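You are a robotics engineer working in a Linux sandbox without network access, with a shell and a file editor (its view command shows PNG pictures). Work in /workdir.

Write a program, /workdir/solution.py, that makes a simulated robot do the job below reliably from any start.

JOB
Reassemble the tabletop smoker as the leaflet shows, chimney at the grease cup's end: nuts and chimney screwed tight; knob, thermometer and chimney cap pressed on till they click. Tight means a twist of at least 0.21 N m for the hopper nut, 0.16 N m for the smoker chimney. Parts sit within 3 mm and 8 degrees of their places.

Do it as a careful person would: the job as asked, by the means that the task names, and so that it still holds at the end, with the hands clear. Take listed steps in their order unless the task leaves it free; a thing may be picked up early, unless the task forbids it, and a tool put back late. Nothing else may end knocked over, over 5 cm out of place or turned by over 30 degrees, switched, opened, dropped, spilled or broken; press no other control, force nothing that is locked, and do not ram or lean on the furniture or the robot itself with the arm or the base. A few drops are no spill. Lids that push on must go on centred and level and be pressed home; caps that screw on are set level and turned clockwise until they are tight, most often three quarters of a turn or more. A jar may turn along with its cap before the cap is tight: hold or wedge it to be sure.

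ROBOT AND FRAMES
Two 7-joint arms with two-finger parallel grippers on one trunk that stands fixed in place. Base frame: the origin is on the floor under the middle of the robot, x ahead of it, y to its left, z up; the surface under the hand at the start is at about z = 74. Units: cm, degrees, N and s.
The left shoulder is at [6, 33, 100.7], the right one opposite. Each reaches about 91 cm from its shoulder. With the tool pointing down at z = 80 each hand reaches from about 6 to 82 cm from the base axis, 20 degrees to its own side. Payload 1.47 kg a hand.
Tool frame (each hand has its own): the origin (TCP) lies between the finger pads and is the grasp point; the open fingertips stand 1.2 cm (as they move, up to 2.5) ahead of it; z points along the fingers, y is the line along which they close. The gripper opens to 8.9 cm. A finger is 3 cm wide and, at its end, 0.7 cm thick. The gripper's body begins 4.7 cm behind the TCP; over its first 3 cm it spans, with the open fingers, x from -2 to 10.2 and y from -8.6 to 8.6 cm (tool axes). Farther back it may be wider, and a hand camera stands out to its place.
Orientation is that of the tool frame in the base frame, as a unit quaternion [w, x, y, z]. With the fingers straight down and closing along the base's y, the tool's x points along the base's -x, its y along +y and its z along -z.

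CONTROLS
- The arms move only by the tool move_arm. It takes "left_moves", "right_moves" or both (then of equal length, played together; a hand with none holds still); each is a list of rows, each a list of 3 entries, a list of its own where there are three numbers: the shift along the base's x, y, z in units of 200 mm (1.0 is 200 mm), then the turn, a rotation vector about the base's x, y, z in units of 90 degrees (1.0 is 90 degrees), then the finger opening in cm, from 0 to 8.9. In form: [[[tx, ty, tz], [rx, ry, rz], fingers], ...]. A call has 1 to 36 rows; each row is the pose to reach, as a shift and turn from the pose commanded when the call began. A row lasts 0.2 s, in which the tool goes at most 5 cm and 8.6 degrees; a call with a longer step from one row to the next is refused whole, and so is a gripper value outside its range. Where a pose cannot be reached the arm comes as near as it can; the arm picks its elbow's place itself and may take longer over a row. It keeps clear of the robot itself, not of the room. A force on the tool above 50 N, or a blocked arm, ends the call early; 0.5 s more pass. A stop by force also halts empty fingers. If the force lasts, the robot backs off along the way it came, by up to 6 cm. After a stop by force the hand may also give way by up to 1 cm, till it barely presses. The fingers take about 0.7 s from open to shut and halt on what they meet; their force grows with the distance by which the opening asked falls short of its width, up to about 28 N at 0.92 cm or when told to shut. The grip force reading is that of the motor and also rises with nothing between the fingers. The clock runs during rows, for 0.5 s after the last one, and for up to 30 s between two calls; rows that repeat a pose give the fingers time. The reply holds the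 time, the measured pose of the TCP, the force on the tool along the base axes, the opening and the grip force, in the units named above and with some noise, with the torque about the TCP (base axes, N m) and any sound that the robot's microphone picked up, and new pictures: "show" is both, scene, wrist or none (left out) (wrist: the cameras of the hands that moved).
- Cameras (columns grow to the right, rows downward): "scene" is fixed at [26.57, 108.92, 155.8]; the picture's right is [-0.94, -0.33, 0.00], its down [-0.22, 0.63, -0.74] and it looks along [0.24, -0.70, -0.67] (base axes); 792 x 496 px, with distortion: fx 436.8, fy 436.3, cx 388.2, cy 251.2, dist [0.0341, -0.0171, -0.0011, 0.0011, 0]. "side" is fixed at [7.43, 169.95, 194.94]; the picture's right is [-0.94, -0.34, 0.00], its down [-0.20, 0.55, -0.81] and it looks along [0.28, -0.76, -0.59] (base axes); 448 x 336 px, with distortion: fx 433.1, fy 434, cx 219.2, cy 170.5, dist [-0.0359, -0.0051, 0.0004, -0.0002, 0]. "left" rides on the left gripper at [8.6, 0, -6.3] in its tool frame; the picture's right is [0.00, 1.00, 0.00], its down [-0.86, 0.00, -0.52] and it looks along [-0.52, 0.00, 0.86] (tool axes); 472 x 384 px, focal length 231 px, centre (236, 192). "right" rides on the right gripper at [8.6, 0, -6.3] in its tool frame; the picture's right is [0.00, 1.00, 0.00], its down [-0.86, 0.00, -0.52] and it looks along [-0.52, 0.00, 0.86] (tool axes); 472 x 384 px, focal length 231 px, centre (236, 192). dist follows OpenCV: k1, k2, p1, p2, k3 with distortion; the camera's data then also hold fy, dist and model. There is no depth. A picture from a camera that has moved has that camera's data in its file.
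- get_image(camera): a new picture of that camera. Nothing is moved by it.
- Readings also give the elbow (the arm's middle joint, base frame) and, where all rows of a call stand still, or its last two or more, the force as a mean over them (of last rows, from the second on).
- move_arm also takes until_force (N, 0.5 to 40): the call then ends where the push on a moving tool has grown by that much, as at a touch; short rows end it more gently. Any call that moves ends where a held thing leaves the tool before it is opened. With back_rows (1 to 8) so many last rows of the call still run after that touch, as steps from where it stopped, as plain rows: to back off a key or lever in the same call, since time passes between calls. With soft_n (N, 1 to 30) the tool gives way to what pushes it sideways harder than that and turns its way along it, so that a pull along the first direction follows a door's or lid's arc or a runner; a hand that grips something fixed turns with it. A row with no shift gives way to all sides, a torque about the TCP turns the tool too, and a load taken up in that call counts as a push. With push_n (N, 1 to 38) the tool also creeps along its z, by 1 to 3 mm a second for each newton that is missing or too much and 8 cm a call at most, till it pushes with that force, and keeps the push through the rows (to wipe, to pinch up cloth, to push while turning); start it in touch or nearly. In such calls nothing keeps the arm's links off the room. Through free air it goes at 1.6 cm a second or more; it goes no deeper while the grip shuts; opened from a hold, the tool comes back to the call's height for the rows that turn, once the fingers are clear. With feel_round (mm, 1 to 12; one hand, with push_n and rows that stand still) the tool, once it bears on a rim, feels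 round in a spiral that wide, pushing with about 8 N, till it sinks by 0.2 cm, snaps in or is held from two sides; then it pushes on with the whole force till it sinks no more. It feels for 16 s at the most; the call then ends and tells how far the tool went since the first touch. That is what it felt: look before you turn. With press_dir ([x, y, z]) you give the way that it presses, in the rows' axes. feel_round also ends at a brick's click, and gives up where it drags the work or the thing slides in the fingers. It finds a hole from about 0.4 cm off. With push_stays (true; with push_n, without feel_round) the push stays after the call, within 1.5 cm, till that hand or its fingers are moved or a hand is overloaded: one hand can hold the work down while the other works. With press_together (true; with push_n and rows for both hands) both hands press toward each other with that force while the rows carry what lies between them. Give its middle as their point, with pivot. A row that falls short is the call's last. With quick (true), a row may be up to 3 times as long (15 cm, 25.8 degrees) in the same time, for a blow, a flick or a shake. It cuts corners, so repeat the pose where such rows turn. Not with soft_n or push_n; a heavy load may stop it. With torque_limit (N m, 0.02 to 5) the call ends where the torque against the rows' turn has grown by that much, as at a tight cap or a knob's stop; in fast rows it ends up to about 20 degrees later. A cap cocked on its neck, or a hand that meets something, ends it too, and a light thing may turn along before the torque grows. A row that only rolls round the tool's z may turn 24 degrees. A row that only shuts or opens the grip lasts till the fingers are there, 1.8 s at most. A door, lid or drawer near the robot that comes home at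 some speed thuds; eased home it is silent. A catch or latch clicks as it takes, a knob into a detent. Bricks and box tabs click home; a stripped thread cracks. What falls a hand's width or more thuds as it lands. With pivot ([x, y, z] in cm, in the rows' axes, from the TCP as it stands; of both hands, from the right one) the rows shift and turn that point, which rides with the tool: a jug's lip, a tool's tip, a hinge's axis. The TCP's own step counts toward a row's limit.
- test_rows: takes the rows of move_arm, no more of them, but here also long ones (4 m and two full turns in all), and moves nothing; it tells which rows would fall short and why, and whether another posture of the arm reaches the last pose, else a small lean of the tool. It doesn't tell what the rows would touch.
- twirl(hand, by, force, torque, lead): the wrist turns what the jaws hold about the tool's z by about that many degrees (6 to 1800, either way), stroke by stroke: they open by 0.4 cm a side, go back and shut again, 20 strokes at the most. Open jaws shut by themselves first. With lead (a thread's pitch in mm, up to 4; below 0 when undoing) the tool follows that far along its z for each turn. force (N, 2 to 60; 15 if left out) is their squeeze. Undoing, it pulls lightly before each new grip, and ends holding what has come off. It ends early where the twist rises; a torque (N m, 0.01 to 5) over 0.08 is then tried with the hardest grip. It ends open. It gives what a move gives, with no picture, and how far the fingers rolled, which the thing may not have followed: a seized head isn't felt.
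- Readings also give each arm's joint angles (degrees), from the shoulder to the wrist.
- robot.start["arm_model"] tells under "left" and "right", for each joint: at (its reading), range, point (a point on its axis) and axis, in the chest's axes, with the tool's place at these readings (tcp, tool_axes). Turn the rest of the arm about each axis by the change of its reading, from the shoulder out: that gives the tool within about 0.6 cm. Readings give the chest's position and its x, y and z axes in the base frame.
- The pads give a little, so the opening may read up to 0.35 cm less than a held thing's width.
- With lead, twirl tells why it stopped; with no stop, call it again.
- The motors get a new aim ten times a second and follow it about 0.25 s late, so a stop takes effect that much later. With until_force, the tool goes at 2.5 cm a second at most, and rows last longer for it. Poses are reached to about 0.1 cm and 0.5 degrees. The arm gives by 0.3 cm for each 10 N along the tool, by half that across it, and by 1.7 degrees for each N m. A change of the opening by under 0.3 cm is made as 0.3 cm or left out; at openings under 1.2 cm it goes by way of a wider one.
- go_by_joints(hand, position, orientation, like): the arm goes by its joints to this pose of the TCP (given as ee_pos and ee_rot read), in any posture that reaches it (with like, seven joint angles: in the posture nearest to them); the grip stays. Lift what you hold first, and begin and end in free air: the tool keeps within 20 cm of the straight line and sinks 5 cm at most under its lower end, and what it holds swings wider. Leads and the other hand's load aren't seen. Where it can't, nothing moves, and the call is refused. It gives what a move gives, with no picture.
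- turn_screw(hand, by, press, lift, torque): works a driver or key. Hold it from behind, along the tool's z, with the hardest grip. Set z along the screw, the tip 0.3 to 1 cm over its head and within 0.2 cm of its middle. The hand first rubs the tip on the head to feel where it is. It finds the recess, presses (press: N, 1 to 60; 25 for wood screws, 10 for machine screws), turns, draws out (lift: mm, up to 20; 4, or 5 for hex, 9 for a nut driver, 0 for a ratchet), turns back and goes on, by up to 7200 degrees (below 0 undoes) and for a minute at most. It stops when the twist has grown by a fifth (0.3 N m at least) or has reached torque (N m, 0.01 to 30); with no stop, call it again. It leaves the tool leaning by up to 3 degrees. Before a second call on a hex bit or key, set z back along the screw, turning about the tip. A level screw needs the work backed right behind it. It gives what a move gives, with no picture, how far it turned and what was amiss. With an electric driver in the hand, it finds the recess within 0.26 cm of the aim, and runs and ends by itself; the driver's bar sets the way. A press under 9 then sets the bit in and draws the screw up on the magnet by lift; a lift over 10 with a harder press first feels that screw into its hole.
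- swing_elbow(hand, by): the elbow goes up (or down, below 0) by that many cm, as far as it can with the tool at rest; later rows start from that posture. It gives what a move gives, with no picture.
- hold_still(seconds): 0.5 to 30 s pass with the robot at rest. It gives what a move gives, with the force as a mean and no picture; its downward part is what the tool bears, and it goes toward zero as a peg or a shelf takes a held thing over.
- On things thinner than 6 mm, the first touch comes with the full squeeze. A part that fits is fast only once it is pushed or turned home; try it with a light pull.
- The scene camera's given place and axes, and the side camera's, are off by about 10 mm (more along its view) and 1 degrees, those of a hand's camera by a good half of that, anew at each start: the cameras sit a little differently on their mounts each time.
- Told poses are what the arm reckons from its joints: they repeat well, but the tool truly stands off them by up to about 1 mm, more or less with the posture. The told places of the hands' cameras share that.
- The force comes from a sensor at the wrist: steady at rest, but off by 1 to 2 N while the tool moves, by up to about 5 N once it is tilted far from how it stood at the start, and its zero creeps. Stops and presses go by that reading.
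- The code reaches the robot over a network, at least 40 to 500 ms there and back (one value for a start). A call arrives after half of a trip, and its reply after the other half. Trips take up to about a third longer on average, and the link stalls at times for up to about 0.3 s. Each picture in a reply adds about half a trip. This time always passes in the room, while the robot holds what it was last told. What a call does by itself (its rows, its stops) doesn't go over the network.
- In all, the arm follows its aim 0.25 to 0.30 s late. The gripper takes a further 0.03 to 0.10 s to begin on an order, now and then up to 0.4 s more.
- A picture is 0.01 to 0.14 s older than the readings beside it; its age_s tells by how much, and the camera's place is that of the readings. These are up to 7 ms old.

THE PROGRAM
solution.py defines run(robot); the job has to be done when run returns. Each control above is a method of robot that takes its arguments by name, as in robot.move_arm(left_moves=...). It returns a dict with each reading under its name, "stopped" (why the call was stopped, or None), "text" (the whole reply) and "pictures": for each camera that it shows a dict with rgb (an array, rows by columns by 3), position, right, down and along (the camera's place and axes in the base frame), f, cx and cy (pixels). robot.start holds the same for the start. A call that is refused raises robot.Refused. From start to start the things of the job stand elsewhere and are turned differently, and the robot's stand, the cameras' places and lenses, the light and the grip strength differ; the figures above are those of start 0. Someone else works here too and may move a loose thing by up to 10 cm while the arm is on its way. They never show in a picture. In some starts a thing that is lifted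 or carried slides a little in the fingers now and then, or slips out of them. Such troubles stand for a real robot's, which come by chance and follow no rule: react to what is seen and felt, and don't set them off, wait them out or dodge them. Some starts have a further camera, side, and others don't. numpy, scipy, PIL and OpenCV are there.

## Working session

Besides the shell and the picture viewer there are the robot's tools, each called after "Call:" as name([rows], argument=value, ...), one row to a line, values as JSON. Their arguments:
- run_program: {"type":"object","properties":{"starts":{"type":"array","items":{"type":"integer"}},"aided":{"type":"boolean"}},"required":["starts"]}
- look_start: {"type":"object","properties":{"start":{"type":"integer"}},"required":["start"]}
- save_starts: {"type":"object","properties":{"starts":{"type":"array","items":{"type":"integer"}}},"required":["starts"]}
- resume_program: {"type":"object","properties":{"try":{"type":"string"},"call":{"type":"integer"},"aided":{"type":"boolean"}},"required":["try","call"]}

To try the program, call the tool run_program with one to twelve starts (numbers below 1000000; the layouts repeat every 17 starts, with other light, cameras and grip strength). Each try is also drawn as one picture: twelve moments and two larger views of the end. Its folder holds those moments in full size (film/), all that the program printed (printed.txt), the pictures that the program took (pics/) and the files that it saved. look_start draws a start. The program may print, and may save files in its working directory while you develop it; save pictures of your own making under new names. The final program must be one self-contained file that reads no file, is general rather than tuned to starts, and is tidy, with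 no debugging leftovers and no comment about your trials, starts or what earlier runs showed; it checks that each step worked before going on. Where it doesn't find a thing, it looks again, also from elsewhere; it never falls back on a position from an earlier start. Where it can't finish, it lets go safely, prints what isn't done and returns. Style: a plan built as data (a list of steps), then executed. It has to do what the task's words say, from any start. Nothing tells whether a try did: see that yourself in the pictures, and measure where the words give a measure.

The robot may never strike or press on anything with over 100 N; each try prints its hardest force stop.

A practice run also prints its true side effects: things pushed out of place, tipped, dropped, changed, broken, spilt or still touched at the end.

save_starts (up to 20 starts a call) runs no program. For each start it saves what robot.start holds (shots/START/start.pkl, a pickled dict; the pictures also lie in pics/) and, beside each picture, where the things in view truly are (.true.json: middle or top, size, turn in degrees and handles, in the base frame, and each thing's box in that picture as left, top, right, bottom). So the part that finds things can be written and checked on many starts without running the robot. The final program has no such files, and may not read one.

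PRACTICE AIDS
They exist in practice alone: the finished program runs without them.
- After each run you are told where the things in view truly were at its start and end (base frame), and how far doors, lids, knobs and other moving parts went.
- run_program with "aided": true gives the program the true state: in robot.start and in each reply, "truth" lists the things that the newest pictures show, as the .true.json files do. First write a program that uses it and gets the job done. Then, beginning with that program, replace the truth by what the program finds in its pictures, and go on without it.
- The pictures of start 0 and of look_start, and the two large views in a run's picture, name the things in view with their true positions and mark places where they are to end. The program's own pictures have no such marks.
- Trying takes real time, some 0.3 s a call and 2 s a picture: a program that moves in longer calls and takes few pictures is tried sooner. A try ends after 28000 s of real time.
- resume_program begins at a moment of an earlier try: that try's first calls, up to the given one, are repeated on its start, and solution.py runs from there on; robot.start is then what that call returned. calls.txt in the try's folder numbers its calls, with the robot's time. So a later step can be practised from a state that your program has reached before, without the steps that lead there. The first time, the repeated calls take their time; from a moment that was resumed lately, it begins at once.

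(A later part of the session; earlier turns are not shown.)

```bash
cd /workdir; cat src/70_job.py; cat dev/log.py; cat dev/lib.py
```

```text
# ---------------------------------------------------------------- the plan
# Each step seats a part on its host. `rise` is the height over the seat from which it goes straight down,
# `click` marks a press fit and `torque` (N m) a thread.

Step = namedtuple("Step", "kind host seat rise click torque", defaults=(False, 0.0))
PLAN = [
    Step("knob", "smoker", at(28.3, -7.3, 6.9), 2.0, click=True),
    Step("fan", "smoker", at(28.25, 8.25, 6.85), 2.2),
    Step("motor", "smoker", at(28.3, 0, 6.85), 2.0),
    Step("auger", "smoker", at(19.5, 0, 5.8), 3.0),
    Step("hopper", "smoker", at(19.5, 0, 6.95), 3.2),
    Step("nut", "smoker", at(19.5, 9.2, 14.15), 3.0, torque=0.3),
    Step("nut", "smoker", at(19.5, -9.2, 14.15), 3.0, torque=0.3),
    Step("guard", "hopper", at(z=6.15), 3.8),
    Step("cover", "hopper", at(z=8.6), 1.8),
    Step("cup", "smoker", at(-16.8, 0, 2.7), 2.8),
    Step("pot", "smoker", at(z=2.9), 2.0),
    Step("plate", "pot", at(z=0.25), 4.2),
    Step("baffle", "smoker", at(z=2.9), 5.0),
    Step("pan", "smoker", at(z=9.4), 4.8),
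    Step("grate", "smoker", at(6.4, 0, 11.6), 2.8),
    Step("grate", "smoker", at(-6.4, 0, 11.6), 2.8),
    Step("hood", "smoker", at(0, 0, 13.4, 180), 2.0),
    Step("thermometer", "hood", at(-8.8, 1.2, 4.16), 3.8, click=True),
    Step("chimney", "hood", at(9.2, -1.2, 6.7), 2.2, torque=0.24),
    Step("cap", "chimney", at(z=7.0), 2.2, click=True),
]

# Where the left arm's camera looks from: x, y, z, roll and pitch. The right arm's views mirror them.
FIRST_VIEWS = [(42, 62, 107, 130, 5), (42, 38, 107, 160, 20), (42, 12, 107, 90, 5), (60, 2, 109, 145, -8),
               (63, 18, 107, 230, -5), (72, 16, 107, 170, -22), (72, 36, 107, 190, -15), (66, 60, 107, 200, -15)]


def camera_at(x, y, z, roll, pitch):
    """The tool pose that puts the camera there; with a pitch it looks toward the bearing `roll`."""
    return frame([x, y, z], tool_axes(roll, pitch - CAMERA_PITCH) @ CAMERA[:3, :3]) @ inverse(CAMERA)


def turned_about(pose, point, angle):
    return at(*point, yaw=angle) @ at(*-point) @ pose


class Job:
    def __init__(self, robot):
        self.robot, self.scene = robot, Scene()
        self.arms = [Arm(robot, side) for side in ("left", "right")]

    # ---- moving and looking

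    def fly(self, arm, goal, opening=None, over=False):
        """Bring the hand to a pose, or with `over` as near above it as there is room."""
        for other in self.arms:
            if other is not arm and not other.parked:
                self.park(other)
        self.travel(arm, goal, opening, over)

    def travel(self, arm, goal, opening=None, over=False):
        step, angle = (4.0, 7.0) if arm.load else (6.0, 14.0)
        arm.opening = opening or arm.opening
        path = flight(arm, goal, Relief(self.scene.blockers(arm.load)), step, angle)
        if not arm.move(path[:-1] if over else path, None, 1.2 * step, 1.15 * angle, quick=not arm.load):
            raise Trouble(f"the {arm.side} hand was stopped on its way: {arm.reply['stopped']}")

    def park(self, arm):
        self.travel(arm, frame([32, arm.sign * 58, 104], tool_axes(180 + arm.sign * 20)))
        arm.parked = True

    def look(self, arm):
        arm.stay(2, show="wrist")
        return View(arm)

    def approach(self, arm, hover):
        """Go to a pose by way of one that has the camera above it; gives the pictures from both."""
        aside = unit(hover[:3, 0] * [1, 1, 0])
        self.fly(arm, arm.within_reach(shifted(hover, 3 * UP - 6 * aside)), None if arm.load else WIDE, over=True)
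        first = self.look(arm)
        self.travel(arm, hover)
        return [first, self.look(arm)]

    def sweep(self, places):
        views = []
        for arm in self.arms:
            for x, y, z, roll, pitch in places:
                self.fly(arm, arm.within_reach(camera_at(x, arm.sign * y, z, arm.sign * roll, pitch)), over=True)
                views.append(self.look(arm))
        return views

    def survey(self):
        views = self.sweep(FIRST_VIEWS)
        for arm in self.arms:
            own = [view for view in views if view.arm is arm]
            arm.mount = mount_from_features(own)
            for view in own:
                view.update()
            arm.wood = wood_tone(own)
        missing = self.scene.survey(views)
        self.scene.adjust(views, self.arms)
        LOG.note("missing", missing, "level %.2f" % self.scene.level, [(t.kind, round(t.score, 2)) for t in self.scene.things])
        LOG.keep("survey", self)

    def relocate(self, thing, arm):
        """Find a thing that is not where it was."""
        middle, views = thing.middle, []
        roll = arm.middle_roll(thing.pose)
        for swing in (0, 70, -70):
            x, y, _ = middle - 6 * heading(roll + swing)
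            self.fly(arm, arm.within_reach(camera_at(x, y, TABLE + 29, roll + swing, 12)), WIDE, over=True)
            views.append(self.look(arm))
        reach = 16 + thing.solid.radius
        found = self.scene.search([thing.kind], views, middle[:2] - reach, middle[:2] + reach, thing)
        LOG.note("relocate", thing.kind, [(t.score, t.pose[:3, 3] - thing.pose[:3, 3]) for t in found])
        if not found:
            raise Trouble(f"the {thing.kind} is not to be found")
        thing.pose = found[0].pose

    # ---- carrying

    def take(self, thing, move):
        """Grip a thing and lift it; tells whether it lay as expected."""
        arm, solid, blockers = move.arm, thing.solid, self.scene.blockers(thing)
        expected = grip_frame(thing) @ move.grip
        views = self.approach(arm, shifted(expected, HOVER * UP))
        LOG.keep("take", self, thing, views)
        old = thing.pose
        pose, _ = fit(solid, thing.pose, views, resting_freedom(thing.kind, thing.pose), blockers)
        pose, edges = fit(solid, pose, views, np.c_[resting_freedom(thing.kind, pose, 0.5), spread((0, 0, 0.1))], blockers, 6)
        colour = colour_match(solid, pose, views, blockers)
        LOG.note("take", thing.kind, arm.side, "tilt %.0f cost %.1f" % (length(lean_of(expected)), move.cost), "edges %.2f colour %.2f" % (edges, colour),
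                 "moved", (pose[:3, 3] - old[:3, 3]).round(2), "%.1f" % wrap(yaw_of(pose) - yaw_of(old)))
        if edges * (0.3 + 0.7 * colour) < 0.2:
            self.relocate(thing, arm)
            return False
        if not RESTS[thing.kind][0][1] and tilt_of(pose) < 20:
            pose = frame(pose[:3, 3], old[:3, :3])
        thing.pose = pose
        tool = grip_frame(thing) @ move.grip
        arm.move([shifted(tool, 3.5 * UP)], move.width + (LET_GO_BY if thing.fitted else OPEN_BY), rest=3)
        if not arm.move([tool], step=0.4, until_force=6):
            arm.move([shifted(arm.aim, HOVER * UP)])
            self.relocate(thing, arm)
            return False
        arm.move([tool], max(move.width - 1.3, 0))
        view = self.look(arm)
        thing.hold, thing.width, arm.load = inverse(move.grip) @ inverse(grip_frame(thing)) @ thing.pose, move.width, thing
        LOG.keep("grip", self, thing, [view])
        LOG.note("gap %.2f of %.2f" % (arm.gap, move.width), "force", arm.force)
        thing.seen, _ = self.in_hand(arm, view)
        if abs(arm.gap - move.width + 0.15) > 0.45:
            self.let_go(arm, HOVER)
            self.relocate(thing, arm)
            return False
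        thing.fitted = False
        if not arm.move([shifted(tool, 1.0 * UP), shifted(tool, 4 * UP)], step=1.0):
            raise Trouble(f"the {thing.kind} was not lifted: {arm.reply['stopped']}")
        return True

    def in_hand(self, arm, view):
        """How the held thing appears in the tool's frame."""
        thing = arm.load
        pose = view.tool @ thing.hold
        freedom = spread((0.25, 0.03, 0.25), (1, 3, 1), view.tool[:3, :3], pose[:3, 3] - carry(view.tool, 1.5 * UP))
        pose, edges = fit(thing.solid, pose, [view], freedom, self.scene.blockers(thing))
        change = inverse(view.tool) @ pose @ inverse(thing.hold)
        LOG.note("in hand", thing.kind, "edges %.2f" % edges, (carry(change, 1.5 * UP) - 1.5 * UP).round(2), turn_vector(change[:3, :3]).round(1))
        return inverse(view.tool) @ pose, edges

    def let_go(self, arm, rise):
        thing = arm.load
        thing.pose = arm.pose @ thing.hold
        arm.stay(3, opening=max(arm.gap + 0.15, thing.width) + LET_GO_BY)
        arm.load = None
        arm.move([shifted(arm.aim, 2.5 * UP)], step=0.8)
        arm.move([arm.within_reach(shifted(arm.aim, (rise - 2.5) * UP))])

    def lower(self, arm, tool, force=4.0, beyond=0.35):
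        """Go down to a pose until the load bears on something; gives how far above the pose that is."""
        height = arm.aim[2, 3] - tool[2, 3]
        heights = np.r_[np.arange(height, 0.4, -0.25), np.arange(min(height, 0.4), -beyond, -0.1)]
        arm.move([shifted(tool, h * UP) for h in heights], until_force=force)
        return arm.pose[2, 3] - tool[2, 3]

    def set_down(self, thing, move):
        """Put the held thing on the table."""
        arm = move.arm
        views = self.approach(arm, shifted(move.goal @ move.grip, 3 * UP))
        LOG.keep("down", self, thing, views)
        self.in_hand(arm, views[-1])
        short = self.lower(arm, move.goal @ move.grip)
        LOG.note("set down", thing.kind, "short %.2f" % short)
        self.let_go(arm, HOVER)
        thing.pose = shifted(thing.pose, -short * UP)

    def seat(self, thing, move, step, host):
        """Put the held thing in its place on the host."""
        arm, place = move.arm, inverse(host.pose) @ move.goal @ move.grip
        views = self.approach(arm, shifted(host.pose @ place, step.rise * UP))
        LOG.keep("seat", self, thing, views, host)
        self.in_hand(arm, views[0])
        self.in_hand(arm, views[-1])
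        blockers = self.scene.blockers(thing, host) + [(thing.solid, view.tool @ thing.hold) for view in views]
        pose, edges = fit(host.solid, host.pose, views, spread((0.12, 0.12, 0.1), (0, 0, 0.3)), blockers, 6)
        LOG.note("host", host.kind, "edges %.2f" % edges, ((pose @ place)[:3, 3] - (host.pose @ place)[:3, 3]).round(2), "yaw %.2f" % wrap(yaw_of(pose) - yaw_of(host.pose)))
        tool = pose @ place
        arm.move([shifted(tool, step.rise * UP)])
        short = self.lower(arm, tool)
        LOG.note("SEAT", thing.kind, "short %.2f" % short, arm.force, arm.reply["stopped"])
        if short > 0.3:
            arm.stay(2, push_n=25 if step.click else 8, feel_round=3, press_dir=[0, 0, -1])
            arm.resync()
            short = arm.pose[2, 3] - tool[2, 3]
            LOG.note("FEEL", thing.kind, "short %.2f" % short, (arm.pose[:2, 3] - tool[:2, 3]).round(2))
        if step.click:
            arm.move([shifted(arm.aim, -2 * UP)], step=0.1, until_force=32)
            LOG.note("PRESS", thing.kind, "short %.2f" % (arm.pose[2, 3] - tool[2, 3]))
            arm.move([shifted(arm.pose, 0.05 * UP)])
        if step.torque:
            for _ in range(2):
                arm.read(self.robot.twirl(hand=arm.side, by=720, force=20, torque=step.torque, lead=1.25))
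                arm.resync()
                LOG.note("TWIRL", thing.kind, "short %.2f" % (arm.pose[2, 3] - tool[2, 3]))
                if "tight" in arm.reply["text"] or "twist" in arm.reply["text"]:
                    break
        self.let_go(arm, HOVER)
        thing.pose, thing.fitted = pose @ inverse(host.pose) @ move.goal @ move.grip @ thing.hold, True
        arm.stay(3, opening=WIDE)
        views = [self.look(arm)]
        self.travel(arm, arm.within_reach(shifted(arm.aim, 2 * UP - 6 * unit(arm.aim[:3, 0] * [1, 1, 0]))), over=True)
        views.append(self.look(arm))
        LOG.keep("check", self, thing, views, host)
        found, edges = fit(thing.solid, thing.pose, views, spread((0.2, 0.2, 0.3), (2, 2, 2)), self.scene.blockers(thing))
        LOG.note("CHECK", thing.kind, "edges %.2f" % edges, (found[:3, 3] - thing.pose[:3, 3]).round(2), turn_vector(found[:3, :3] @ thing.pose[:3, :3].T).round(1))
        thing.pose = thing.pose @ inverse(pose) @ host.pose if False else thing.pose

    def install(self, step):
        host = self.scene.all(step.host)[0]
        loose = [thing for thing in self.scene.all(step.kind) if not thing.fitted]
        if not loose:
            raise Trouble(f"the {step.kind} was not found")
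        thing = loose[0]
        goals = [host.pose @ step.seat @ at(yaw=a) for a in range(0, 360, RESTS[step.kind][0][1] or 20)]
        for _ in range(6):
            router = Router(self.scene, self.arms, thing)
            if thing.kind == "chimney" and tilt_of(thing.pose) > 60:
                move, last = router.next_move([spot @ at(yaw=a) for spot in router.spots(UPRIGHT) for a in range(0, 360, 30)], HOVER)[0], False
            else:
                move, last = router.next_move(goals, step.rise, (0, 45, 90) if step.torque else (0,))
            if not self.take(thing, move):
                continue
            if last:
                return self.seat(thing, move, step, host)
            self.set_down(thing, move)
        raise Trouble(f"the {step.kind} did not get to its place")


def run(robot):
    job = Job(robot)
    job.survey()
    for step in PLAN:
        try:
            job.install(step)
        except Trouble as trouble:
            print(trouble)
            LOG.note("TROUBLE", trouble)
            for arm in job.arms:
                if arm.load:
                    job.let_go(arm, HOVER)
    for arm in job.arms:
        job.park(arm)


# ---- development only
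import pickle as _pk, time as _time, sys as _sys
class _Log:
    def __init__(s,r):
        s._r=r; s.start=r.start; s.Refused=r.Refused; s._f=open('log.pkl','wb'); s._t=open('log.txt','w'); s._n=0; s._dump('start',{},r.start); s._t0=_time.time()
    def _dump(s,name,k,d):
        e=dict(d); e['pictures']={c:{**p,'rgb':cv2.imencode('.png',p['rgb'])[1]} for c,p in d.get('pictures',{}).items() if s._n<45}
        _pk.dump((name,k,e),s._f); s._f.flush()
    def note(s,*a):
        s._t.write('# '+' '.join(str(x) for x in a)+'\n'); s._t.flush()
    def keep(s,name,job,thing=None,views=(),host=None):
        T=job.scene.things
        _pk.dump(('keep',name,dict(n=s._n,things=[(t.kind,t.pose,t.fitted) for t in T],thing=T.index(thing) if thing in T else None,host=T.index(host) if host in T else None,hold=getattr(thing,'hold',None),
          table=job.scene.table,level=job.scene.level,arms={a.side:(a.mount,a.wood) for a in job.arms},views=[(v.arm.side,v.tool,v.gap,v.told,v.focal,v.centre,cv2.imencode('.png',v.rgb)[1]) for v in views])),s._f); s._f.flush()
    def __getattr__(s,name):
        def call(**k):
            s._n+=1
            try: d=getattr(s._r,name)(**k)
            except s.Refused as e:
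                s._t.write(f'{s._n} {name} REFUSED {e}\n'); _pk.dump((name,k,str(e)),s._f); raise
            s._dump(name,k,d)
            h=k.get('hand') or k.get('camera') or ('left' if 'left_moves' in k else 'right' if 'right_moves' in k else '')
            o='right' if h=='left' else 'left' if h else 'zzz'
            txt=' | '.join(l.replace(h+'_','') for l in d['text'].split('\n') if not l.startswith((o+'_',o+' joints','chest',h+' joints',h+'_elbow',h+'_ee_rot')))
            kk={a:(len(b) if a.endswith('moves') else b) for a,b in k.items()}
            s._t.write(f'{s._n} [{_time.time()-s._t0:.0f}] {name} {kk} {txt}\n'); s._t.flush()
            return d
        return call
_run=run
def run(robot):
    global LOG
    LOG=_Log(robot); c=_time.process_time()
    np.set_printoptions(suppress=True,linewidth=200)
    try: _run(LOG)
    finally: print('real %.0f cpu %.0f'%(_time.time()-LOG._t0,_time.process_time()-c))
import glob,time,pickle
for f in sorted(glob.glob('/workdir/src/[0-8]*.py')): exec(compile(open(f).read(),f,'exec'))
from tools.logs import read,decode,survey
from tools.mont import mont
import json
def truth(s):
    out={}
    for f in glob.glob(f'/workdir/shots/{s%17}/pics/*.true.json'):
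        for o in json.load(open(f))['things']: out[(o['name'],tuple(o['centre']))]=o
    return list(out.values())
KIND={'pellet auger':'auger','auger motor':'motor','draft fan':'fan','small pellet hopper':'hopper','hopper guard':'guard','hopper cover':'cover','fire pot':'pot','burn plate':'plate','heat baffle':'baffle','small drip pan':'pan','half grate':'grate','grease cup':'cup','smoker hood':'hood','control knob':'knob','hopper nut':'nut'}
class FakeRobot:
    def __init__(s,d): s.start=d
def load_survey(s,path=None):
    L=read(path or survey(s)[0]); rb=FakeRobot(L[0][2]); arms={h:Arm(rb,h) for h in('left','right')}; views=[]
    for n,k,d in L:
        for h in arms:
            if h in d['pictures']: arms[h].read(decode(d)); views.append(View(arms[h]))
    try: M=pickle.load(open('/workdir/dev/mounts.pkl','rb'))
    except: M={}
    for h,a in arms.items():
        vs=[v for v in views if v.arm is a]
        if (s,h) not in M: M[s,h]=mount_from_features(vs); pickle.dump(M,open('/workdir/dev/mounts.pkl','wb'))
        a.mount=M[s,h]
        for v in vs: v.update()
        a.wood=wood_tone(vs)
    return arms,views
def draw(v,things,z=1,box=None,gamma=.75,sp=None):
    lo,hi=(np.array([0,0]),np.array([472,384])) if box is None else box
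    im=cv2.resize((255*(v.rgb[lo[1]:hi[1],lo[0]:hi[0],::-1]/255.)**gamma).astype(np.uint8),None,fx=z,fy=z,interpolation=cv2.INTER_CUBIC)
    for k,(S,pose) in enumerate(things):
        P,D=S.outline_points(carry(inverse(pose),v.eye),sp or length(v.eye-pose[:3,3])/60/z)
        if not len(P): continue
        P=carry(pose,P); P=P[v.shows(P,[t for j,t in enumerate(things) if j!=k])]
        for p in (v.pixels(P)-lo+.5)*z-.5: cv2.circle(im,tuple(np.round(p).astype(int).tolist()),0,(0,255,0),-1)
    return im
def crop(v,S,pose,size=160,others=()):
    uv=v.pixels(carry(pose,S.vertices)); lo=np.maximum(uv.min(0)-8,0).astype(int); hi=np.minimum(uv.max(0)+8,[472,384]).astype(int)
    if (hi-lo).min()<8: return np.zeros((8,8,3),np.uint8)
    return draw(v,[(S,pose),*others],size/(hi-lo).max(),(lo,hi))
def scene(s):
    arms,views=load_survey(s); th,tb,lv,M=pickle.load(open(f'/workdir/dev/scene{s}.pkl','rb')); sc=Scene(); sc.things=[Thing(*t) for t in th]; sc.table=tb
    for h in arms: arms[h].mount=M[h]
    for v in views: v.update()
    return sc,arms,views
class _A: pass
class Keep: pass
def keeps(run,s,name=None,kind=None):
    out=[]
    for n,k,d in read(glob.glob(f'/workdir/runs/{run}_start{s}*')[0] if not glob.glob(f'/workdir/runs/{run}_start{s}') else f'/workdir/runs/{run}_start{s}'):
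        if n!='keep' or (name and k not in name.split(',')): continue
        if kind and (d['thing'] is None or d['things'][d['thing']][0]!=kind): continue
        K=Keep(); K.name=k; K.n=d['n']; K.s=s; K.hold=d['hold']; sc=K.scene=Scene(); sc.table=d['table']; sc.level=d['level']
        for kd,p,f in d['things']: t=Thing(kd,p); t.fitted=f; sc.things.append(t)
        K.thing=None if d['thing'] is None else sc.things[d['thing']]; K.host=None if d['host'] is None else sc.things[d['host']]
        K.arms={}
        for h,(m,w) in d['arms'].items(): a=K.arms[h]=_A(); a.mount=m; a.wood=w; a.side=h
        K.views=[]
        for h,tool,gap,told,f,c,png in d['views']:
            v=View.__new__(View); v.arm=K.arms[h]; v.tool=tool; v.gap=gap; v.told=told; v.focal=f; v.centre=c; v.rgb=cv2.imdecode(png,1); v.update(); K.views.append(v)
        out.append(K)
    return out
def cropb(v,S,pose,size=400,others=(),plain=False,pad=10):
    uv=v.pixels(carry(pose,S.vertices)); lo=np.maximum(uv.min(0)-pad,0).astype(int); hi=np.minimum(uv.max(0)+pad,[472,384]).astype(int)
    if (hi-lo).min()<8: return np.zeros((8,8,3),np.uint8)
    z=size/(hi-lo).max(); im=draw(v,[],z,(lo,hi),gamma=.65)
    if not plain:
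        for S2,p2 in [(S,pose),*others]:
            P,_=S2.outline_points(carry(inverse(p2),v.eye),length(v.eye-pose[:3,3])/231*7/z); P=carry(p2,P); P=P[v.shows(P)]
            for p in (v.pixels(P)-lo+.5)*z-.5: cv2.rectangle(im,tuple(np.floor(p).astype(int).tolist()),tuple((np.floor(p)+1).astype(int).tolist()),(0,255,0),-1)
    return im
```

```bash
cd /workdir; cat dev/x1.py; cat dev/det.py dev/plan.py dev/both.sh; cat tools/tab.py tools/logs.py; ls runs; ls runs/012_start0 | head
```

```text
def orbit(pose, axis, angle):
    return at(*axis, yaw=angle) @ at(*-np.array(axis)) @ pose
def tq(arm,axis):
    r=(arm.pose[:3,3]-axis)/100
    return arm.torque[2]+np.cross(r,arm.force)[2]
def strokes(arm,axis,base,lo,hi,n,rate,lim,lead=.125):
    z=0
    for i in range(n):
        a0=wrap(roll_of(arm.pose)-roll_of(base))
        mid=arm.roll-a0
        now=arm.roll-arm.roll_for(base)
        arm.move([shifted(orbit(base,axis,a),z*UP) for a in np.linspace(now,hi,2+int(abs(hi-now)/20))[1:]],3.6,angle=22,quick=True)
        arm.move([shifted(orbit(base,axis,hi),z*UP)],0)
        arm.stay(2)
        LOG.note('gripped',arm.gap,arm.force,arm.torque,arm.pose[:3,3].round(2))
        A=np.arange(hi-rate,lo-.1,-rate)
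        ok=arm.move([shifted(orbit(base,axis,a),(z-(hi-a)/360*lead)*UP) for a in A],angle=rate+1,torque_limit=lim)
        z-=(hi-(arm.roll-arm.roll_for(base)))/360*lead
        LOG.note('stroke',i,ok,'roll %.0f'%(arm.roll-arm.roll_for(base)),arm.force,arm.torque,'tq %.2f'%tq(arm,axis),'z %.2f'%arm.pose[2,3],arm.reply['stopped'])
        if not ok:
            for k in range(12):
                arm.move([orbit(arm.pose,axis,-2.0)],rest=2)
                LOG.note('   creep','roll %.1f'%(arm.roll-arm.roll_for(base)),arm.force,arm.torque,'tq %.2f'%tq(arm,axis),arm.gap)
                if abs(tq(arm,axis))>.45: break
            arm.stay(3,opening=3.6)
            return
        arm.stay(2,opening=3.6)
def run(robot):
    arm=Arm(robot,'right') if 'arm_model' in robot.start else None
    if arm is None:
        robot.start['arm_model']={'right':{'point':[[6,-33,0]]}}; arm=Arm(robot,'right')
    axis=np.array([45.8,-.52,0]); base=frame([45.8,-.52,91.42],tool_axes(arm.middle_roll(arm.pose)))
    strokes(arm,axis,base,-120,120,8,8,.15)
    arm.rise(10,opening=5)
    axis=np.array([64.2,-.52,0]); r=arm.middle_roll(at(64.2,-.5,91))
    g=[t for t in pinch(2.92,.3,1.45,(0,)).tools][4]
    base=at(64.2,-.52,88.8,r)@g
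    LOG.note('lean',lean_of(base),arm.strain(base))
    arm.move([shifted(base,8*UP)],4.2); LOG.note('aside',arm.elbow_aside(),arm.joints)
    arm.read(robot.swing_elbow(hand='right',by=20)); LOG.note('aside',arm.elbow_aside(),arm.joints)
    arm.move([shifted(base,3*UP)]); arm.move([base],step=.4,until_force=6)
    strokes(arm,axis,base,-50,50,14,7,.15)
    arm.rise(12,opening=5)
    top=frame([47.7,-9.3,82.9+fingertip(0)],tool_axes(arm.middle_roll(at(47.7,-9.3,85))+90))
    arm.move([shifted(top,15*UP)],0); arm.move([shifted(top,1*UP)],rest=2,show='wrist')
    for f in (10,20,30,38):
        arm.move([shifted(top,-1.8*UP)],step=.1,until_force=f); LOG.note('press',f,arm.pose[2,3]-top[2,3],arm.force,arm.clicked)
        arm.move([shifted(top,.5*UP)])
    arm.rise(18)
    for az in (0,):
        J=arm.joints.copy(); J[0]=bearing(arm.wrist(arm.pose)-arm.shoulder); J[2]=J[4]=0
        LOG.note(arm.joints,J)
        arm.read(robot.go_by_joints(hand='right',position=arm.reply['right_ee_pos'],orientation=arm.reply['right_ee_rot'],like=J.tolist())); LOG.note(arm.joints)
    arm.move([frame([32,-58,104],tool_axes(160))],8.9,step=7,angle=15,quick=True); LOG.note('aside',arm.elbow_aside(),arm.joints)
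    arm.read(robot.swing_elbow(hand='right',by=20)); LOG.note('aside',arm.elbow_aside(),arm.joints)
    J=arm.joints.copy(); J[0]=bearing(arm.wrist(arm.pose)-arm.shoulder); J[2]=J[4]=0
    arm.read(robot.go_by_joints(hand='right',position=arm.reply['right_ee_pos'],orientation=arm.reply['right_ee_rot'],like=J.tolist())); LOG.note(arm.joints)
from dev.lib import *
import sys
def do(s,path=None):
    t=time.time(); arms,views=load_survey(s,path); sc=Scene(); miss=sc.survey(views); t1=time.time(); m0=[a.mount.copy() for a in arms.values()]
    sc.adjust(views,list(arms.values()))
    errs=[]
    for o in truth(s):
        k=KIND[o['name']]; ts=sc.all(k)
        if not ts: continue
        th=min(ts,key=lambda t:length(t.middle[:2]-o['centre'][:2])); e=th.middle[:2]-o['centre'][:2]; per=RESTS[k][0][1]
        ey=wrap(yaw_of(th.pose)-o['yaw'],180) if per else 0
        errs.append((k,e,ey))
    good=np.array([e for k,e,y in errs if length(e)<.25])
    sm=sc.all('smoker')[0].pose
    print(s,'%.0f+%.0fs'%(t1-t,time.time()-t1),miss or '','lvl %.2f'%sc.level,'bias',good.mean(0).round(2),'sd',good.std(0).round(2),'BAD',[(k,e.round(1).tolist(),round(y)) for k,e,y in errs if length(e)>.25 or abs(y)>2],
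      'weak',[(t.kind,round(t.score,2),round(t.rival,2)) for t in sc.things if t.score<.3 or (t.rival>.75*t.score and t.kind not in('nut','grate'))])
    if '-v' in sys.argv: print('    smoker',sm[:2,3].round(2),round(yaw_of(sm),2),' '.join('%s %s%s'%(k,((sc.all(k)[0].middle if k!='leaflet' else sc.all(k)[0].pose[:,3])[:2]-sm[:2,3]).round(1),round(yaw_of(sc.all(k)[0].pose)) if k=='leaflet' else 'L' if tilt_of(sc.all(k)[0].pose)>40 else '') for k in('thermometer','chimney','cap','leaflet') if sc.all(k)),(sc.table.min(0)-sm[:2,3]).round(),(sc.table.max(0)-sm[:2,3]).round())
    pickle.dump(([(t.kind,t.pose) for t in sc.things],sc.table,sc.level,{h:a.mount for h,a in arms.items()}),open(f'/workdir/dev/scene{s}.pkl','wb'))
    return sc,arms,views
if __name__=='__main__':
    for s in [int(a) for a in sys.argv[1:] if a[0]!='-']: do(s)
from dev.lib import *
import sys
SEATS=[("knob",at(28.3,-7.3,6.9),2),("fan",at(28.25,8.25,6.85),2),("motor",at(28.3,0,6.85),2),("auger",at(19.5,0,5.8),3),("hopper",at(19.5,0,6.85),3.5),("nut",at(19.5,9.2,14.05),3),("nut",at(19.5,-9.2,14.05),3),("guard",at(19.5,0,13),4),("cover",at(19.5,0,15.45),2),("cup",at(-16.8,0,2.7),3),("pot",at(0,0,2.9),2),("plate",at(0,0,3.15),4.5),("baffle",at(0,0,2.9),5),("pan",at(0,0,9.4),5),("grate",at(6.4,0,11.6),3),("grate",at(-6.4,0,11.6),3),("hood",at(0,0,13.4,180),2),("thermometer",at(8.8,-1.2,17.56),4),("chimney",at(-9.2,1.2,20.1),2.5),("cap",at(-9.2,1.2,27.1),2.5)]
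def do(s):
    sc,arms,views=scene(s); arms=list(arms.values()); sm=sc.all('smoker')[0].pose; out=[]; t=time.time()
    if not sc.all('leaflet'): sc.things.append(Thing('leaflet',at(sm[0,3]+23,sm[1,3]-9,TABLE)))
    for kind,seat,rise in SEATS:
        c=[t for t in sc.all(kind) if not t.fitted]
        if not c: out.append(kind+':MISSING'); continue
        th=c[0]; per=RESTS[kind][0][1] or 20; goals=[sm@seat@at(yaw=a) for a in range(0,360,per)]; txt=kind+':'
        for hop in range(4):
            r=Router(sc,arms,th)
            try:
                if tilt_of(th.pose)>60 and kind=='chimney': m,fin=r.next_move([p@at(yaw=a) for p in r.spots(UPRIGHT) for a in range(0,360,30)],HOVER); fin=False
                else: m,fin=r.next_move(goals,rise,(0,45,90) if kind in('nut','chimney') else (0,))
            except Trouble: txt+='FAIL'; th.pose=goals[0]; break
            tl=length(lean_of(grip_frame(th)@m.grip)); txt+='%s%s(%.0f)'%(m.arm.side[0],'%.0f'%tl if tl>1 else '',m.cost); th.pose=m.goal
            if fin: break
        th.fitted=True
        if len(txt)>len(kind)+5 or m.cost>5: out.append(txt)
    print(s,'%.0fs'%(time.time()-t),' '.join(out))
for s in sys.argv[1:]: do(int(s))
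export OMP_NUM_THREADS=1 OPENBLAS_NUM_THREADS=1
(python -m $@ 1 2 3 4 5 6 7 8 > /tmp/a.txt 2>&1 & python -m $@ 9 10 11 12 13 14 15 16 > /tmp/b.txt 2>&1; wait); cat /tmp/a.txt /tmp/b.txt
import sys,glob,re,collections
run=sys.argv[1]; key=sys.argv[2]; D=collections.defaultdict(list)
for f in sorted(glob.glob(f'/workdir/runs/{run}_start*/log.txt'),key=lambda f:int(re.search(r'start(\d+)',f)[1])):
    s=re.search(r'start(\d+)',f)[1]; kind=None
    for l in open(f):
        m=re.match(r'# take (\w+)',l)
        if m: kind=m[1]
        m=re.search(key,l)
        if m: D[kind].append((s+':' if '-s' in sys.argv else '')+'/'.join(re.sub(r'\s+',' ',g or '').strip() for g in m.groups()))
for k,v in D.items(): print(k,' | '.join(v))
import pickle, cv2, glob, json, numpy as np
def read(path):
    out=[]
    with open(path if path.endswith('.pkl') else path+'/log.pkl','rb') as f:
        while True:
            try: n,k,d=pickle.load(f)
            except (EOFError,pickle.UnpicklingError): break
            out.append((n,k,d))
    return out
def decode(d):
    d=dict(d); d['pictures']={c:{**p,'rgb':cv2.imdecode(p['rgb'],1)} for c,p in d['pictures'].items()}; return d
def survey(s):
    return glob.glob(f'/workdir/runs/009_start{s}') + glob.glob(f'/workdir/runs/01[01]_start{s}')
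def truth(s):
    out={}
    for f in glob.glob(f'/workdir/shots/{s%17}/**/*.true.json',recursive=True):
        t=json.load(open(f))
        for o in (t if isinstance(t,list) else t.get('things',t)): out[(o['name'],tuple(o.get('middle',o.get('top'))))]=o
    return list(out.values())
002_start0
003_start0
004_start0
005_start0
006_start0
006_start8
007_start0
008_start0
008_start17
009_start1
009_start2
009_start3
009_start4
010_start10
010_start11
010_start12
010_start13
010_start14
010_start15
010_start16
010_start5
010_start6
010_start7
010_start8
010_start9
011_start0
011_start1
011_start2
012_start0
012_start1
012_start10
012_start4
012_start5
012_start9
013_start10
calls.txt
film
film.png
log.pkl
log.txt
pics
printed.txt
solution.py
```

```bash
cd /workdir; sed -n 1,400p runs/013*/log.txt | cut -c1-330 | head -70
```

```text
1 [3] move_arm {'right_moves': 7, 'quick': True} time_s: 644.5 | ee_pos: [45.79, -0.5, 91.43] | wrist_force: [0.0, -0.2, -0.6] | wrist_torque: [0.03, -0.02, 0.02] | opening: 3.63 | gripper_force: 0.1 | joint angles: [31.8, 11.4, 7.8, 111.9, -1.7, 56.8, 19.4]
2 [5] move_arm {'right_moves': 7, 'quick': True} time_s: 646.9 | ee_pos: [45.79, -0.54, 91.37] | wrist_force: [-0.2, -0.1, -0.4] | wrist_torque: [0.0, -0.04, 0.02] | opening: 3.63 | gripper_force: 0.1 | joint angles: [19.8, 12.0, 20.7, 112.0, -5.1, 56.8, -109.7]
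3 [9] move_arm {'right_moves': 1} time_s: 649.0 | ee_pos: [45.79, -0.51, 91.38] | wrist_force: [0.9, 0.9, -3.0] | wrist_torque: [0.04, -0.05, 0.01] | opening: 2.83 | gripper_force: 28.4 | joint angles: [19.8, 12.0, 20.7, 112.1, -5.1, 56.8, -110.2]
4 [13] move_arm {'right_moves': 2} time_s: 650.4 | ee_pos: [45.79, -0.51, 91.38] | wrist_force: [0.1, 0.3, -3.9] | mean force: [0.35, 0.4, -3.69] | wrist_torque: [0.04, -0.05, 0.02] | opening: 2.83 | gripper_force: 28.2 | joint angles: [19.8, 12.0, 20.7, 112.1, -5.1, 56.8, -110.2]
# gripped 2.83 [ 0.35  0.4  -3.69] [ 0.04 -0.05  0.02] [45.79 -0.51 91.38]
5 [32] move_arm {'right_moves': 18, 'torque_limit': 0.15} time_s: 655.8 | ee_pos: [45.83, -0.51, 91.32] | wrist_force: [0.4, 0.5, -2.8] | wrist_torque: [0.07, -0.04, -0.02] | opening: 2.83 | gripper_force: 27.1 | joint angles: [31.1, 11.6, 8.7, 111.9, -2.2, 56.9, 31.9]
6 [45] move_arm {'right_moves': 12, 'torque_limit': 0.15} time_s: 659.2 | ee_pos: [45.8, -0.55, 91.31] | wrist_force: [0.4, 0.5, -6.6] | wrist_torque: [0.06, 0.0, 0.03] | opening: 2.83 | gripper_force: 28.0 | joint angles: [38.1, 11.2, 1.2, 112.3, -0.2, 56.3, 126.7]
# stroke 0 True roll -120 [ 0.4  0.5 -6.6] [0.06 0.   0.03] tq 0.03 z 91.31 None
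7 [53] move_arm {'right_moves': 2} time_s: 662.5 | ee_pos: [45.78, -0.56, 91.07] | wrist_force: [0.0, -0.2, -0.3] | mean force: [-0.43, -0.43, -1.08] | wrist_torque: [0.04, -0.01, 0.01] | opening: 3.56 | gripper_force: 0.1 | joint angles: [38.0, 11.4, 1.2, 112.5, -0.2, 56.0, 126.5]
8 [56] move_arm {'right_moves': 8, 'quick': True} time_s: 665.1 | ee_pos: [45.8, -0.55, 91.76] | wrist_force: [-0.3, -0.2, -0.7] | wrist_torque: [0.04, -0.06, 0.01] | opening: 3.56 | gripper_force: 0.0 | joint angles: [25.5, 11.2, 14.5, 112.0, -3.0, 57.0, -19.2]
9 [58] move_arm {'right_moves': 5, 'quick': True} time_s: 667.2 | ee_pos: [45.82, -0.51, 91.3] | wrist_force: [-0.3, -0.2, -0.9] | wrist_torque: [0.03, -0.05, 0.01] | opening: 3.56 | gripper_force: 0.2 | joint angles: [17.2, 12.3, 23.5, 112.1, -5.7, 56.6, -109.4]
10 [62] move_arm {'right_moves': 1} time_s: 669.0 | ee_pos: [45.81, -0.52, 91.32] | wrist_force: [-1.1, -1.3, -0.6] | wrist_torque: [0.0, -0.06, 0.03] | opening: 2.83 | gripper_force: 27.9 | joint angles: [17.2, 12.3, 23.4, 112.1, -5.7, 56.7, -109.4]
11 [67] move_arm {'right_moves': 2} time_s: 670.4 | ee_pos: [45.81, -0.52, 91.32] | wrist_force: [-0.6, -1.2, -0.5] | mean force: [-1.02, -1.37, -0.45] | wrist_torque: [0.06, -0.05, 0.03] | opening: 2.83 | gripper_force: 27.8 | joint angles: [17.2, 12.3, 23.4, 112.1, -5.8, 56.7, -109.4]
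# gripped 2.83 [-1.02 -1.37 -0.45] [ 0.06 -0.05  0.03] [45.81 -0.52 91.32]
12 [82] move_arm {'right_moves': 18, 'torque_limit': 0.15} time_s: 675.0 | ee_pos: [45.82, -0.52, 91.27] | wrist_force: [1.6, -2.7, -0.5] | wrist_torque: [0.06, -0.03, 0.04] | opening: 2.83 | gripper_force: 28.2 | joint angles: [29.2, 11.7, 10.6, 111.9, -2.5, 56.7, 32.1]
13 [92] move_arm {'right_moves': 12, 'torque_limit': 0.15} time_s: 678.4 | ee_pos: [45.8, -0.52, 91.23] | wrist_force: [1.6, -2.3, -0.4] | wrist_torque: [0.03, -0.04, 0.05] | opening: 2.83 | gripper_force: 27.5 | joint angles: [36.8, 11.5, 2.6, 112.0, -0.6, 56.7, 127.0]
# stroke 1 True roll -120 [ 1.6 -2.3 -0.4] [ 0.03 -0.04  0.05] tq 0.05 z 91.23 None
14 [96] move_arm {'right_moves': 2} time_s: 680.0 | ee_pos: [45.76, -0.46, 91.24] | wrist_force: [-0.2, -0.2, -0.7] | mean force: [0.07, -0.58, -0.63] | wrist_torque: [0.04, -0.03, 0.01] | opening: 3.56 | gripper_force: 0.1 | joint angles: [36.8, 11.4, 2.7, 112.2, -0.6, 56.4, 126.9]
15 [99] move_arm {'right_moves': 8, 'quick': True} time_s: 682.7 | ee_pos: [45.78, -0.56, 91.32] | wrist_force: [-0.3, -0.1, -0.4] | wrist_torque: [0.01, -0.06, 0.01] | opening: 3.56 | gripper_force: 0.1 | joint angles: [24.0, 11.7, 16.2, 112.2, -4.0, 56.5, -18.7]
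16 [101] move_arm {'right_moves': 5, 'quick': True} time_s: 684.8 | ee_pos: [45.79, -0.53, 91.16] | wrist_force: [-0.2, -0.3, -0.4] | wrist_torque: [0.06, -0.04, 0.02] | opening: 3.56 | gripper_force: 0.2 | joint angles: [15.3, 12.7, 25.4, 111.9, -6.3, 57.0, -109.2]
17 [104] move_arm {'right_moves': 1} time_s: 686.5 | ee_pos: [45.82, -0.53, 91.25] | wrist_force: [0.6, 1.0, -0.7] | wrist_torque: [0.07, -0.03, 0.03] | opening: 2.83 | gripper_force: 28.3 | joint angles: [15.3, 12.7, 25.4, 111.8, -6.3, 57.1, -109.2]
18 [108] move_arm {'right_moves': 2} time_s: 688.0 | ee_pos: [45.82, -0.53, 91.25] | wrist_force: [0.6, 1.0, -0.5] | mean force: [0.38, 1.04, -0.68] | wrist_torque: [0.13, -0.02, -0.01] | opening: 2.83 | gripper_force: 27.5 | joint angles: [15.3, 12.7, 25.4, 111.8, -6.3, 57.1, -109.2]
# gripped 2.83 [ 0.38  1.04 -0.68] [ 0.13 -0.02 -0.01] [45.82 -0.53 91.25]
19 [124] move_arm {'right_moves': 18, 'torque_limit': 0.15} time_s: 693.4 | ee_pos: [45.8, -0.53, 91.2] | wrist_force: [0.4, 0.6, -0.4] | wrist_torque: [0.03, -0.07, -0.01] | opening: 2.83 | gripper_force: 28.1 | joint angles: [27.7, 11.8, 12.3, 111.9, -2.9, 56.8, 32.3]
20 [135] move_arm {'right_moves': 12, 'torque_limit': 0.15} time_s: 697.7 | ee_pos: [45.8, -0.5, 91.15] | wrist_force: [0.2, 0.9, -2.5] | wrist_torque: [0.04, -0.05, 0.05] | opening: 2.83 | gripper_force: 28.2 | joint angles: [35.3, 11.4, 4.2, 112.3, -1.1, 56.3, 127.0]
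# stroke 2 True roll -120 [ 0.2  0.9 -2.5] [ 0.04 -0.05  0.05] tq 0.05 z 91.15 None
21 [137] move_arm {'right_moves': 2} time_s: 700.1 | ee_pos: [45.77, -0.54, 91.23] | wrist_force: [-0.3, -0.3, -0.5] | mean force: [-0.16, -0.19, -1.57] | wrist_torque: [0.05, -0.04, 0.01] | opening: 3.63 | gripper_force: 0.0 | joint angles: [35.3, 11.4, 4.2, 112.2, -1.0, 56.5, 127.0]
22 [139] move_arm {'right_moves': 7, 'quick': True} time_s: 702.5 | ee_pos: [45.79, -0.44, 91.18] | wrist_force: [-0.1, -0.2, -0.5] | wrist_torque: [0.04, -0.02, 0.02] | opening: 3.63 | gripper_force: 0.0 | joint angles: [23.2, 12.0, 17.2, 112.1, -4.3, 56.4, -10.8]
23 [141] move_arm {'right_moves': 5, 'quick': True} time_s: 704.5 | ee_pos: [45.87, -0.55, 91.14] | wrist_force: [-0.1, -0.2, -0.5] | wrist_torque: [0.04, -0.03, 0.01] | opening: 3.63 | gripper_force: 0.0 | joint angles: [17.9, 12.4, 22.7, 112.2, -5.6, 56.4, -109.4]
24 [143] move_arm {'right_moves': 1} time_s: 706.3 | ee_pos: [45.86, -0.56, 91.14] | wrist_force: [3.0, 0.6, -0.6] | wrist_torque: [-0.03, 0.0, 0.06] | opening: 2.83 | gripper_force: 27.7 | joint angles: [18.0, 12.3, 22.6, 112.2, -5.7, 56.5, -109.4]
25 [146] move_arm {'right_moves': 2} time_s: 707.7 | ee_pos: [45.86, -0.56, 91.14] | wrist_force: [1.1, -2.7, -0.2] | mean force: [1.33, -2.04, -0.42] | wrist_torque: [0.06, -0.06, 0.05] | opening: 2.83 | gripper_force: 27.6 | joint angles: [18.0, 12.4, 22.6, 112.1, -5.8, 56.6, -109.6]
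# gripped 2.83 [ 1.33 -2.04 -0.42] [ 0.06 -0.06  0.05] [45.86 -0.56 91.14]
26 [150] move_arm {'right_moves': 18, 'torque_limit': 0.15} time_s: 709.2 | ee_pos: [45.82, -0.54, 91.14] | wrist_force: [-0.3, -0.2, -0.6] | wrist_torque: [0.05, -0.08, -0.16] | opening: 2.81 | gripper_force: 28.1 | joint angles: [18.9, 12.3, 21.7, 112.1, -5.6, 56.6, -98.3] | stopped in row 3 (right hand): the torque grew by th
# stroke 3 False roll 109 [-0.3 -0.2 -0.6] [ 0.05 -0.08 -0.16] tq -0.16 z 91.14 stopped in row 3 (right hand): the torque grew by the amount asked; the commanded pose is now the measured one
27 [154] move_arm {'right_moves': 3} time_s: 710.9 | ee_pos: [45.82, -0.54, 91.13] | wrist_force: [-0.9, -1.1, 0.4] | mean force: [-0.1, -0.33, -0.32] | wrist_torque: [0.02, -0.04, 0.27] | opening: 2.81 | gripper_force: 27.8 | joint angles: [19.0, 12.3, 21.6, 112.1, -5.6, 56.6, -97.2]
#    creep roll 107.5 [-0.1  -0.33 -0.32] [ 0.02 -0.04  0.27] tq 0.27 2.81
28 [158] move_arm {'right_moves': 3} time_s: 712.5 | ee_pos: [45.82, -0.54, 91.13] | wrist_force: [0.2, -0.1, -0.5] | mean force: [0.03, -0.48, -0.32] | wrist_torque: [0.11, -0.15, 0.25] | opening: 2.81 | gripper_force: 28.1 | joint angles: [19.2, 12.3, 21.4, 112.1, -5.5, 56.6, -95.4]
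#    creep roll 105.7 [ 0.03 -0.48 -0.32] [ 0.11 -0.15  0.25] tq 0.25 2.81
29 [162] move_arm {'right_moves': 3} time_s: 714.2 | ee_pos: [45.82, -0.53, 91.13] | wrist_force: [1.2, 0.7, -0.4] | mean force: [0.08, -0.41, -0.38] | wrist_torque: [0.07, -0.09, 0.31] | opening: 2.81 | gripper_force: 27.8 | joint angles: [19.4, 12.3, 21.2, 112.1, -5.5, 56.6, -93.2]
#    creep roll 103.6 [ 0.08 -0.41 -0.38] [ 0.07 -0.09  0.31] tq 0.31 2.81
30 [167] move_arm {'right_moves': 3} time_s: 715.8 | ee_pos: [45.78, -0.53, 91.13] | wrist_force: [-1.3, -1.5, 0.9] | mean force: [-0.03, -0.55, -0.4] | wrist_torque: [0.02, 0.03, 0.34] | opening: 2.81 | gripper_force: 28.0 | joint angles: [19.6, 12.3, 21.0, 112.1, -5.4, 56.7, -91.3]
#    creep roll 101.6 [-0.03 -0.55 -0.4 ] [0.02 0.03 0.34] tq 0.34 2.81
31 [172] move_arm {'right_moves': 3} time_s: 717.5 | ee_pos: [45.78, -0.52, 91.13] | wrist_force: [-0.9, -0.9, -0.2] | mean force: [-0.03, -0.46, -0.35] | wrist_torque: [0.08, -0.15, 0.37] | opening: 2.83 | gripper_force: 27.6 | joint angles: [19.7, 12.3, 20.8, 112.0, -5.4, 56.7, -89.4]
#    creep roll 99.6 [-0.03 -0.46 -0.35] [ 0.08 -0.15  0.37] tq 0.37 2.83
32 [176] move_arm {'right_moves': 3} time_s: 719.1 | ee_pos: [45.78, -0.52, 91.12] | wrist_force: [-0.4, 2.2, -0.6] | mean force: [-0.68, 0.77, -0.51] | wrist_torque: [0.05, 0.11, 0.27] | opening: 2.83 | gripper_force: 27.8 | joint angles: [19.9, 12.3, 20.7, 112.0, -5.3, 56.6, -87.6]
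#    creep roll 97.7 [-0.68  0.77 -0.51] [0.05 0.11 0.27] tq 0.27 2.83
33 [180] move_arm {'right_moves': 3} time_s: 720.7 | ee_pos: [45.8, -0.54, 91.1] | wrist_force: [-1.5, 1.8, -0.5] | mean force: [-1.41, 1.8, -0.51] | wrist_torque: [0.08, -0.01, 0.25] | opening: 2.83 | gripper_force: 28.5 | joint angles: [20.0, 12.4, 20.5, 112.0, -5.0, 56.7, -85.9]
#    creep roll 95.8 [-1.41  1.8  -0.51] [ 0.08 -0.01  0.25] tq 0.25 2.83
34 [184] move_arm {'right_moves': 3} time_s: 722.4 | ee_pos: [45.82, -0.57, 91.09] | wrist_force: [-1.0, -1.0, -0.4] | mean force: [0.14, 0.46, -0.46] | wrist_torque: [0.1, -0.07, 0.21] | opening: 2.88 | gripper_force: 28.1 | joint angles: [20.1, 12.4, 20.3, 112.0, -4.9, 56.7, -83.6]
#    creep roll 93.4 [ 0.14  0.46 -0.46] [ 0.1  -0.07  0.21] tq 0.21 2.88
35 [189] move_arm {'right_moves': 3} time_s: 724.2 | ee_pos: [45.8, -0.55, 91.08] | wrist_force: [0.8, 0.8, -0.8] | mean force: [-0.2, -0.13, -0.64] | wrist_torque: [0.05, 0.05, 0.21] | opening: 2.88 | gripper_force: 28.2 | joint angles: [20.3, 12.3, 20.1, 112.0, -4.9, 56.6, -81.8]
#    creep roll 91.6 [-0.2  -0.13 -0.64] [0.05 0.05 0.21] tq 0.21 2.88
36 [195] move_arm {'right_moves': 3} time_s: 726.6 | ee_pos: [45.83, -0.54, 91.06] | wrist_force: [2.1, 1.4, -1.4] | mean force: [0.0, -0.18, -0.63] | wrist_torque: [0.07, -0.03, 0.13] | opening: 2.88 | gripper_force: 27.8 | joint angles: [20.6, 12.4, 19.9, 112.0, -5.1, 56.7, -79.5]
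#    creep roll 89.4 [ 0.   -0.18 -0.63] [ 0.07 -0.03  0.13] tq 0.13 2.88
37 [201] move_arm {'right_moves': 3} time_s: 729.0 | ee_pos: [45.83, -0.53, 91.07] | wrist_force: [-0.3, -0.3, -2.2] | mean force: [0.09, 0.16, -1.38] | wrist_torque: [0.06, 0.05, 0.15] | opening: 2.88 | gripper_force: 28.1 | joint angles: [20.7, 12.3, 19.7, 112.0, -5.0, 56.8, -77.7]
#    creep roll 87.5 [ 0.09  0.16 -1.38] [0.06 0.05 0.15] tq 0.15 2.88
38 [205] move_arm {'right_moves': 3} time_s: 730.6 | ee_pos: [45.83, -0.54, 91.08] | wrist_force: [1.4, 0.9, -5.0] | mean force: [0.43, 0.05, -3.86] | wrist_torque: [0.06, -0.02, 0.18] | opening: 2.88 | gripper_force: 27.8 | joint angles: [20.9, 12.3, 19.5, 112.0, -4.9, 56.8, -75.6]
#    creep roll 85.4 [ 0.43  0.05 -3.86] [ 0.06 -0.02  0.18] tq 0.18 2.88
39 [209] move_arm {'right_moves': 3} time_s: 733.2 | ee_pos: [45.81, -0.55, 91.15] | wrist_force: [-0.1, -0.4, -0.5] | mean force: [-0.09, -0.29, -1.35] | wrist_torque: [0.07, -0.03, 0.01] | opening: 3.61 | gripper_force: 0.1 | joint angles: [20.8, 12.3, 19.5, 112.0, -4.9, 56.8, -75.4]
40 [211] move_arm {'right_moves': 3} time_s: 734.9 | ee_pos: [45.78, -0.62, 101.23] | wrist_force: [-0.2, -0.3, -0.7] | wrist_torque: [0.05, -0.04, 0.01] | opening: 4.99 | gripper_force: 0.0 | joint angles: [20.3, 7.4, 20.1, 101.0, -2.7, 72.1, -76.9]
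# lean [  9.74902629 -17.46300336   0.        ] 3.773686839135761e-05
41 [215] move_arm {'right_moves': 13} time_s: 738.6 | ee_pos: [63.95, -0.58, 99.89] | wrist_force: [-0.3, 0.0, -0.8] | wrist_torque: [0.03, -0.09, 0.01] | opening: 4.21 | gripper_force: 0.0 | joint angles: [23.1, 23.0, 7.4, 88.3, -3.7, 49.3, 2.2]
# aside 1.006369251242374 [23.1 23.   7.4 88.3 -3.7 49.3  2.2]
42 [216] swing_elbow {'hand': 'right', 'by': 20} time_s: 739.8 | ee_pos: [63.93, -0.6, 99.88] | wrist_force: [-0.2, -0.2, -0.7] | wrist_torque: [0.04, -0.08, 0.02] | opening: 4.21 | gripper_force: 0.1 | joint angles: [23.1, 22.9, 7.4, 88.5, -3.8, 49.2, 2.1] | right hand out of reach, approached as far as the arm can: row 1
# aside 1.0173176408629372 [23.1 22.9  7.4 88.5 -3.8 49.2  2.1]
43 [218] move_arm {'right_moves': 2} time_s: 741.4 | ee_pos: [63.94, -0.69, 94.97] | wrist_force: [-0.3, -0.4, -0.6] | wrist_torque: [0.07, -0.08, 0.03] | opening: 4.21 | gripper_force: 0.0 | joint angles: [23.4, 24.7, 6.9, 94.2, -4.9, 41.3, 3.1]
44 [221] move_arm {'right_moves': 8, 'until_force': 6} time_s: 744.0 | ee_pos: [63.91, -0.65, 91.82] | wrist_force: [-0.1, -0.4, -0.5] | wrist_torque: [0.08, -0.05, 0.03] | opening: 4.21 | gripper_force: 0.0 | joint angles: [23.2, 26.7, 6.9, 96.4, -4.8, 37.1, 3.1]
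45 [222] move_arm {'right_moves': 3, 'quick': True} time_s: 745.7 | ee_pos: [64.11, -0.93, 91.96] | wrist_force: [-0.1, -0.3, -0.6] | wrist_torque: [0.07, -0.04, 0.01] | opening: 3.61 | gripper_force: 0.0 | joint angles: [5.3, 34.0, 24.8, 85.9, 3.5, 50.7, -56.3]
46 [224] move_arm {'right_moves': 1} time_s: 746.8 | ee_pos: [64.13, -0.88, 92.0] | wrist_force: [-2.1, -2.0, 0.1] | wrist_torque: [0.07, -0.07, 0.0] | opening: 2.88 | gripper_force: 27.5 | joint angles: [5.4, 34.2, 24.8, 85.6, 3.5, 50.9, -56.2]
47 [228] move_arm {'right_moves': 2} time_s: 748.3 | ee_pos: [64.13, -0.88, 92.0] | wrist_force: [-2.3, -2.2, 0.2] | mean force: [-2.25, -2.09, 0.23] | wrist_torque: [0.06, -0.07, 0.0] | opening: 2.88 | gripper_force: 27.9 | joint angles: [5.4, 34.1, 24.8, 85.7, 3.4, 50.8, -56.1]
```

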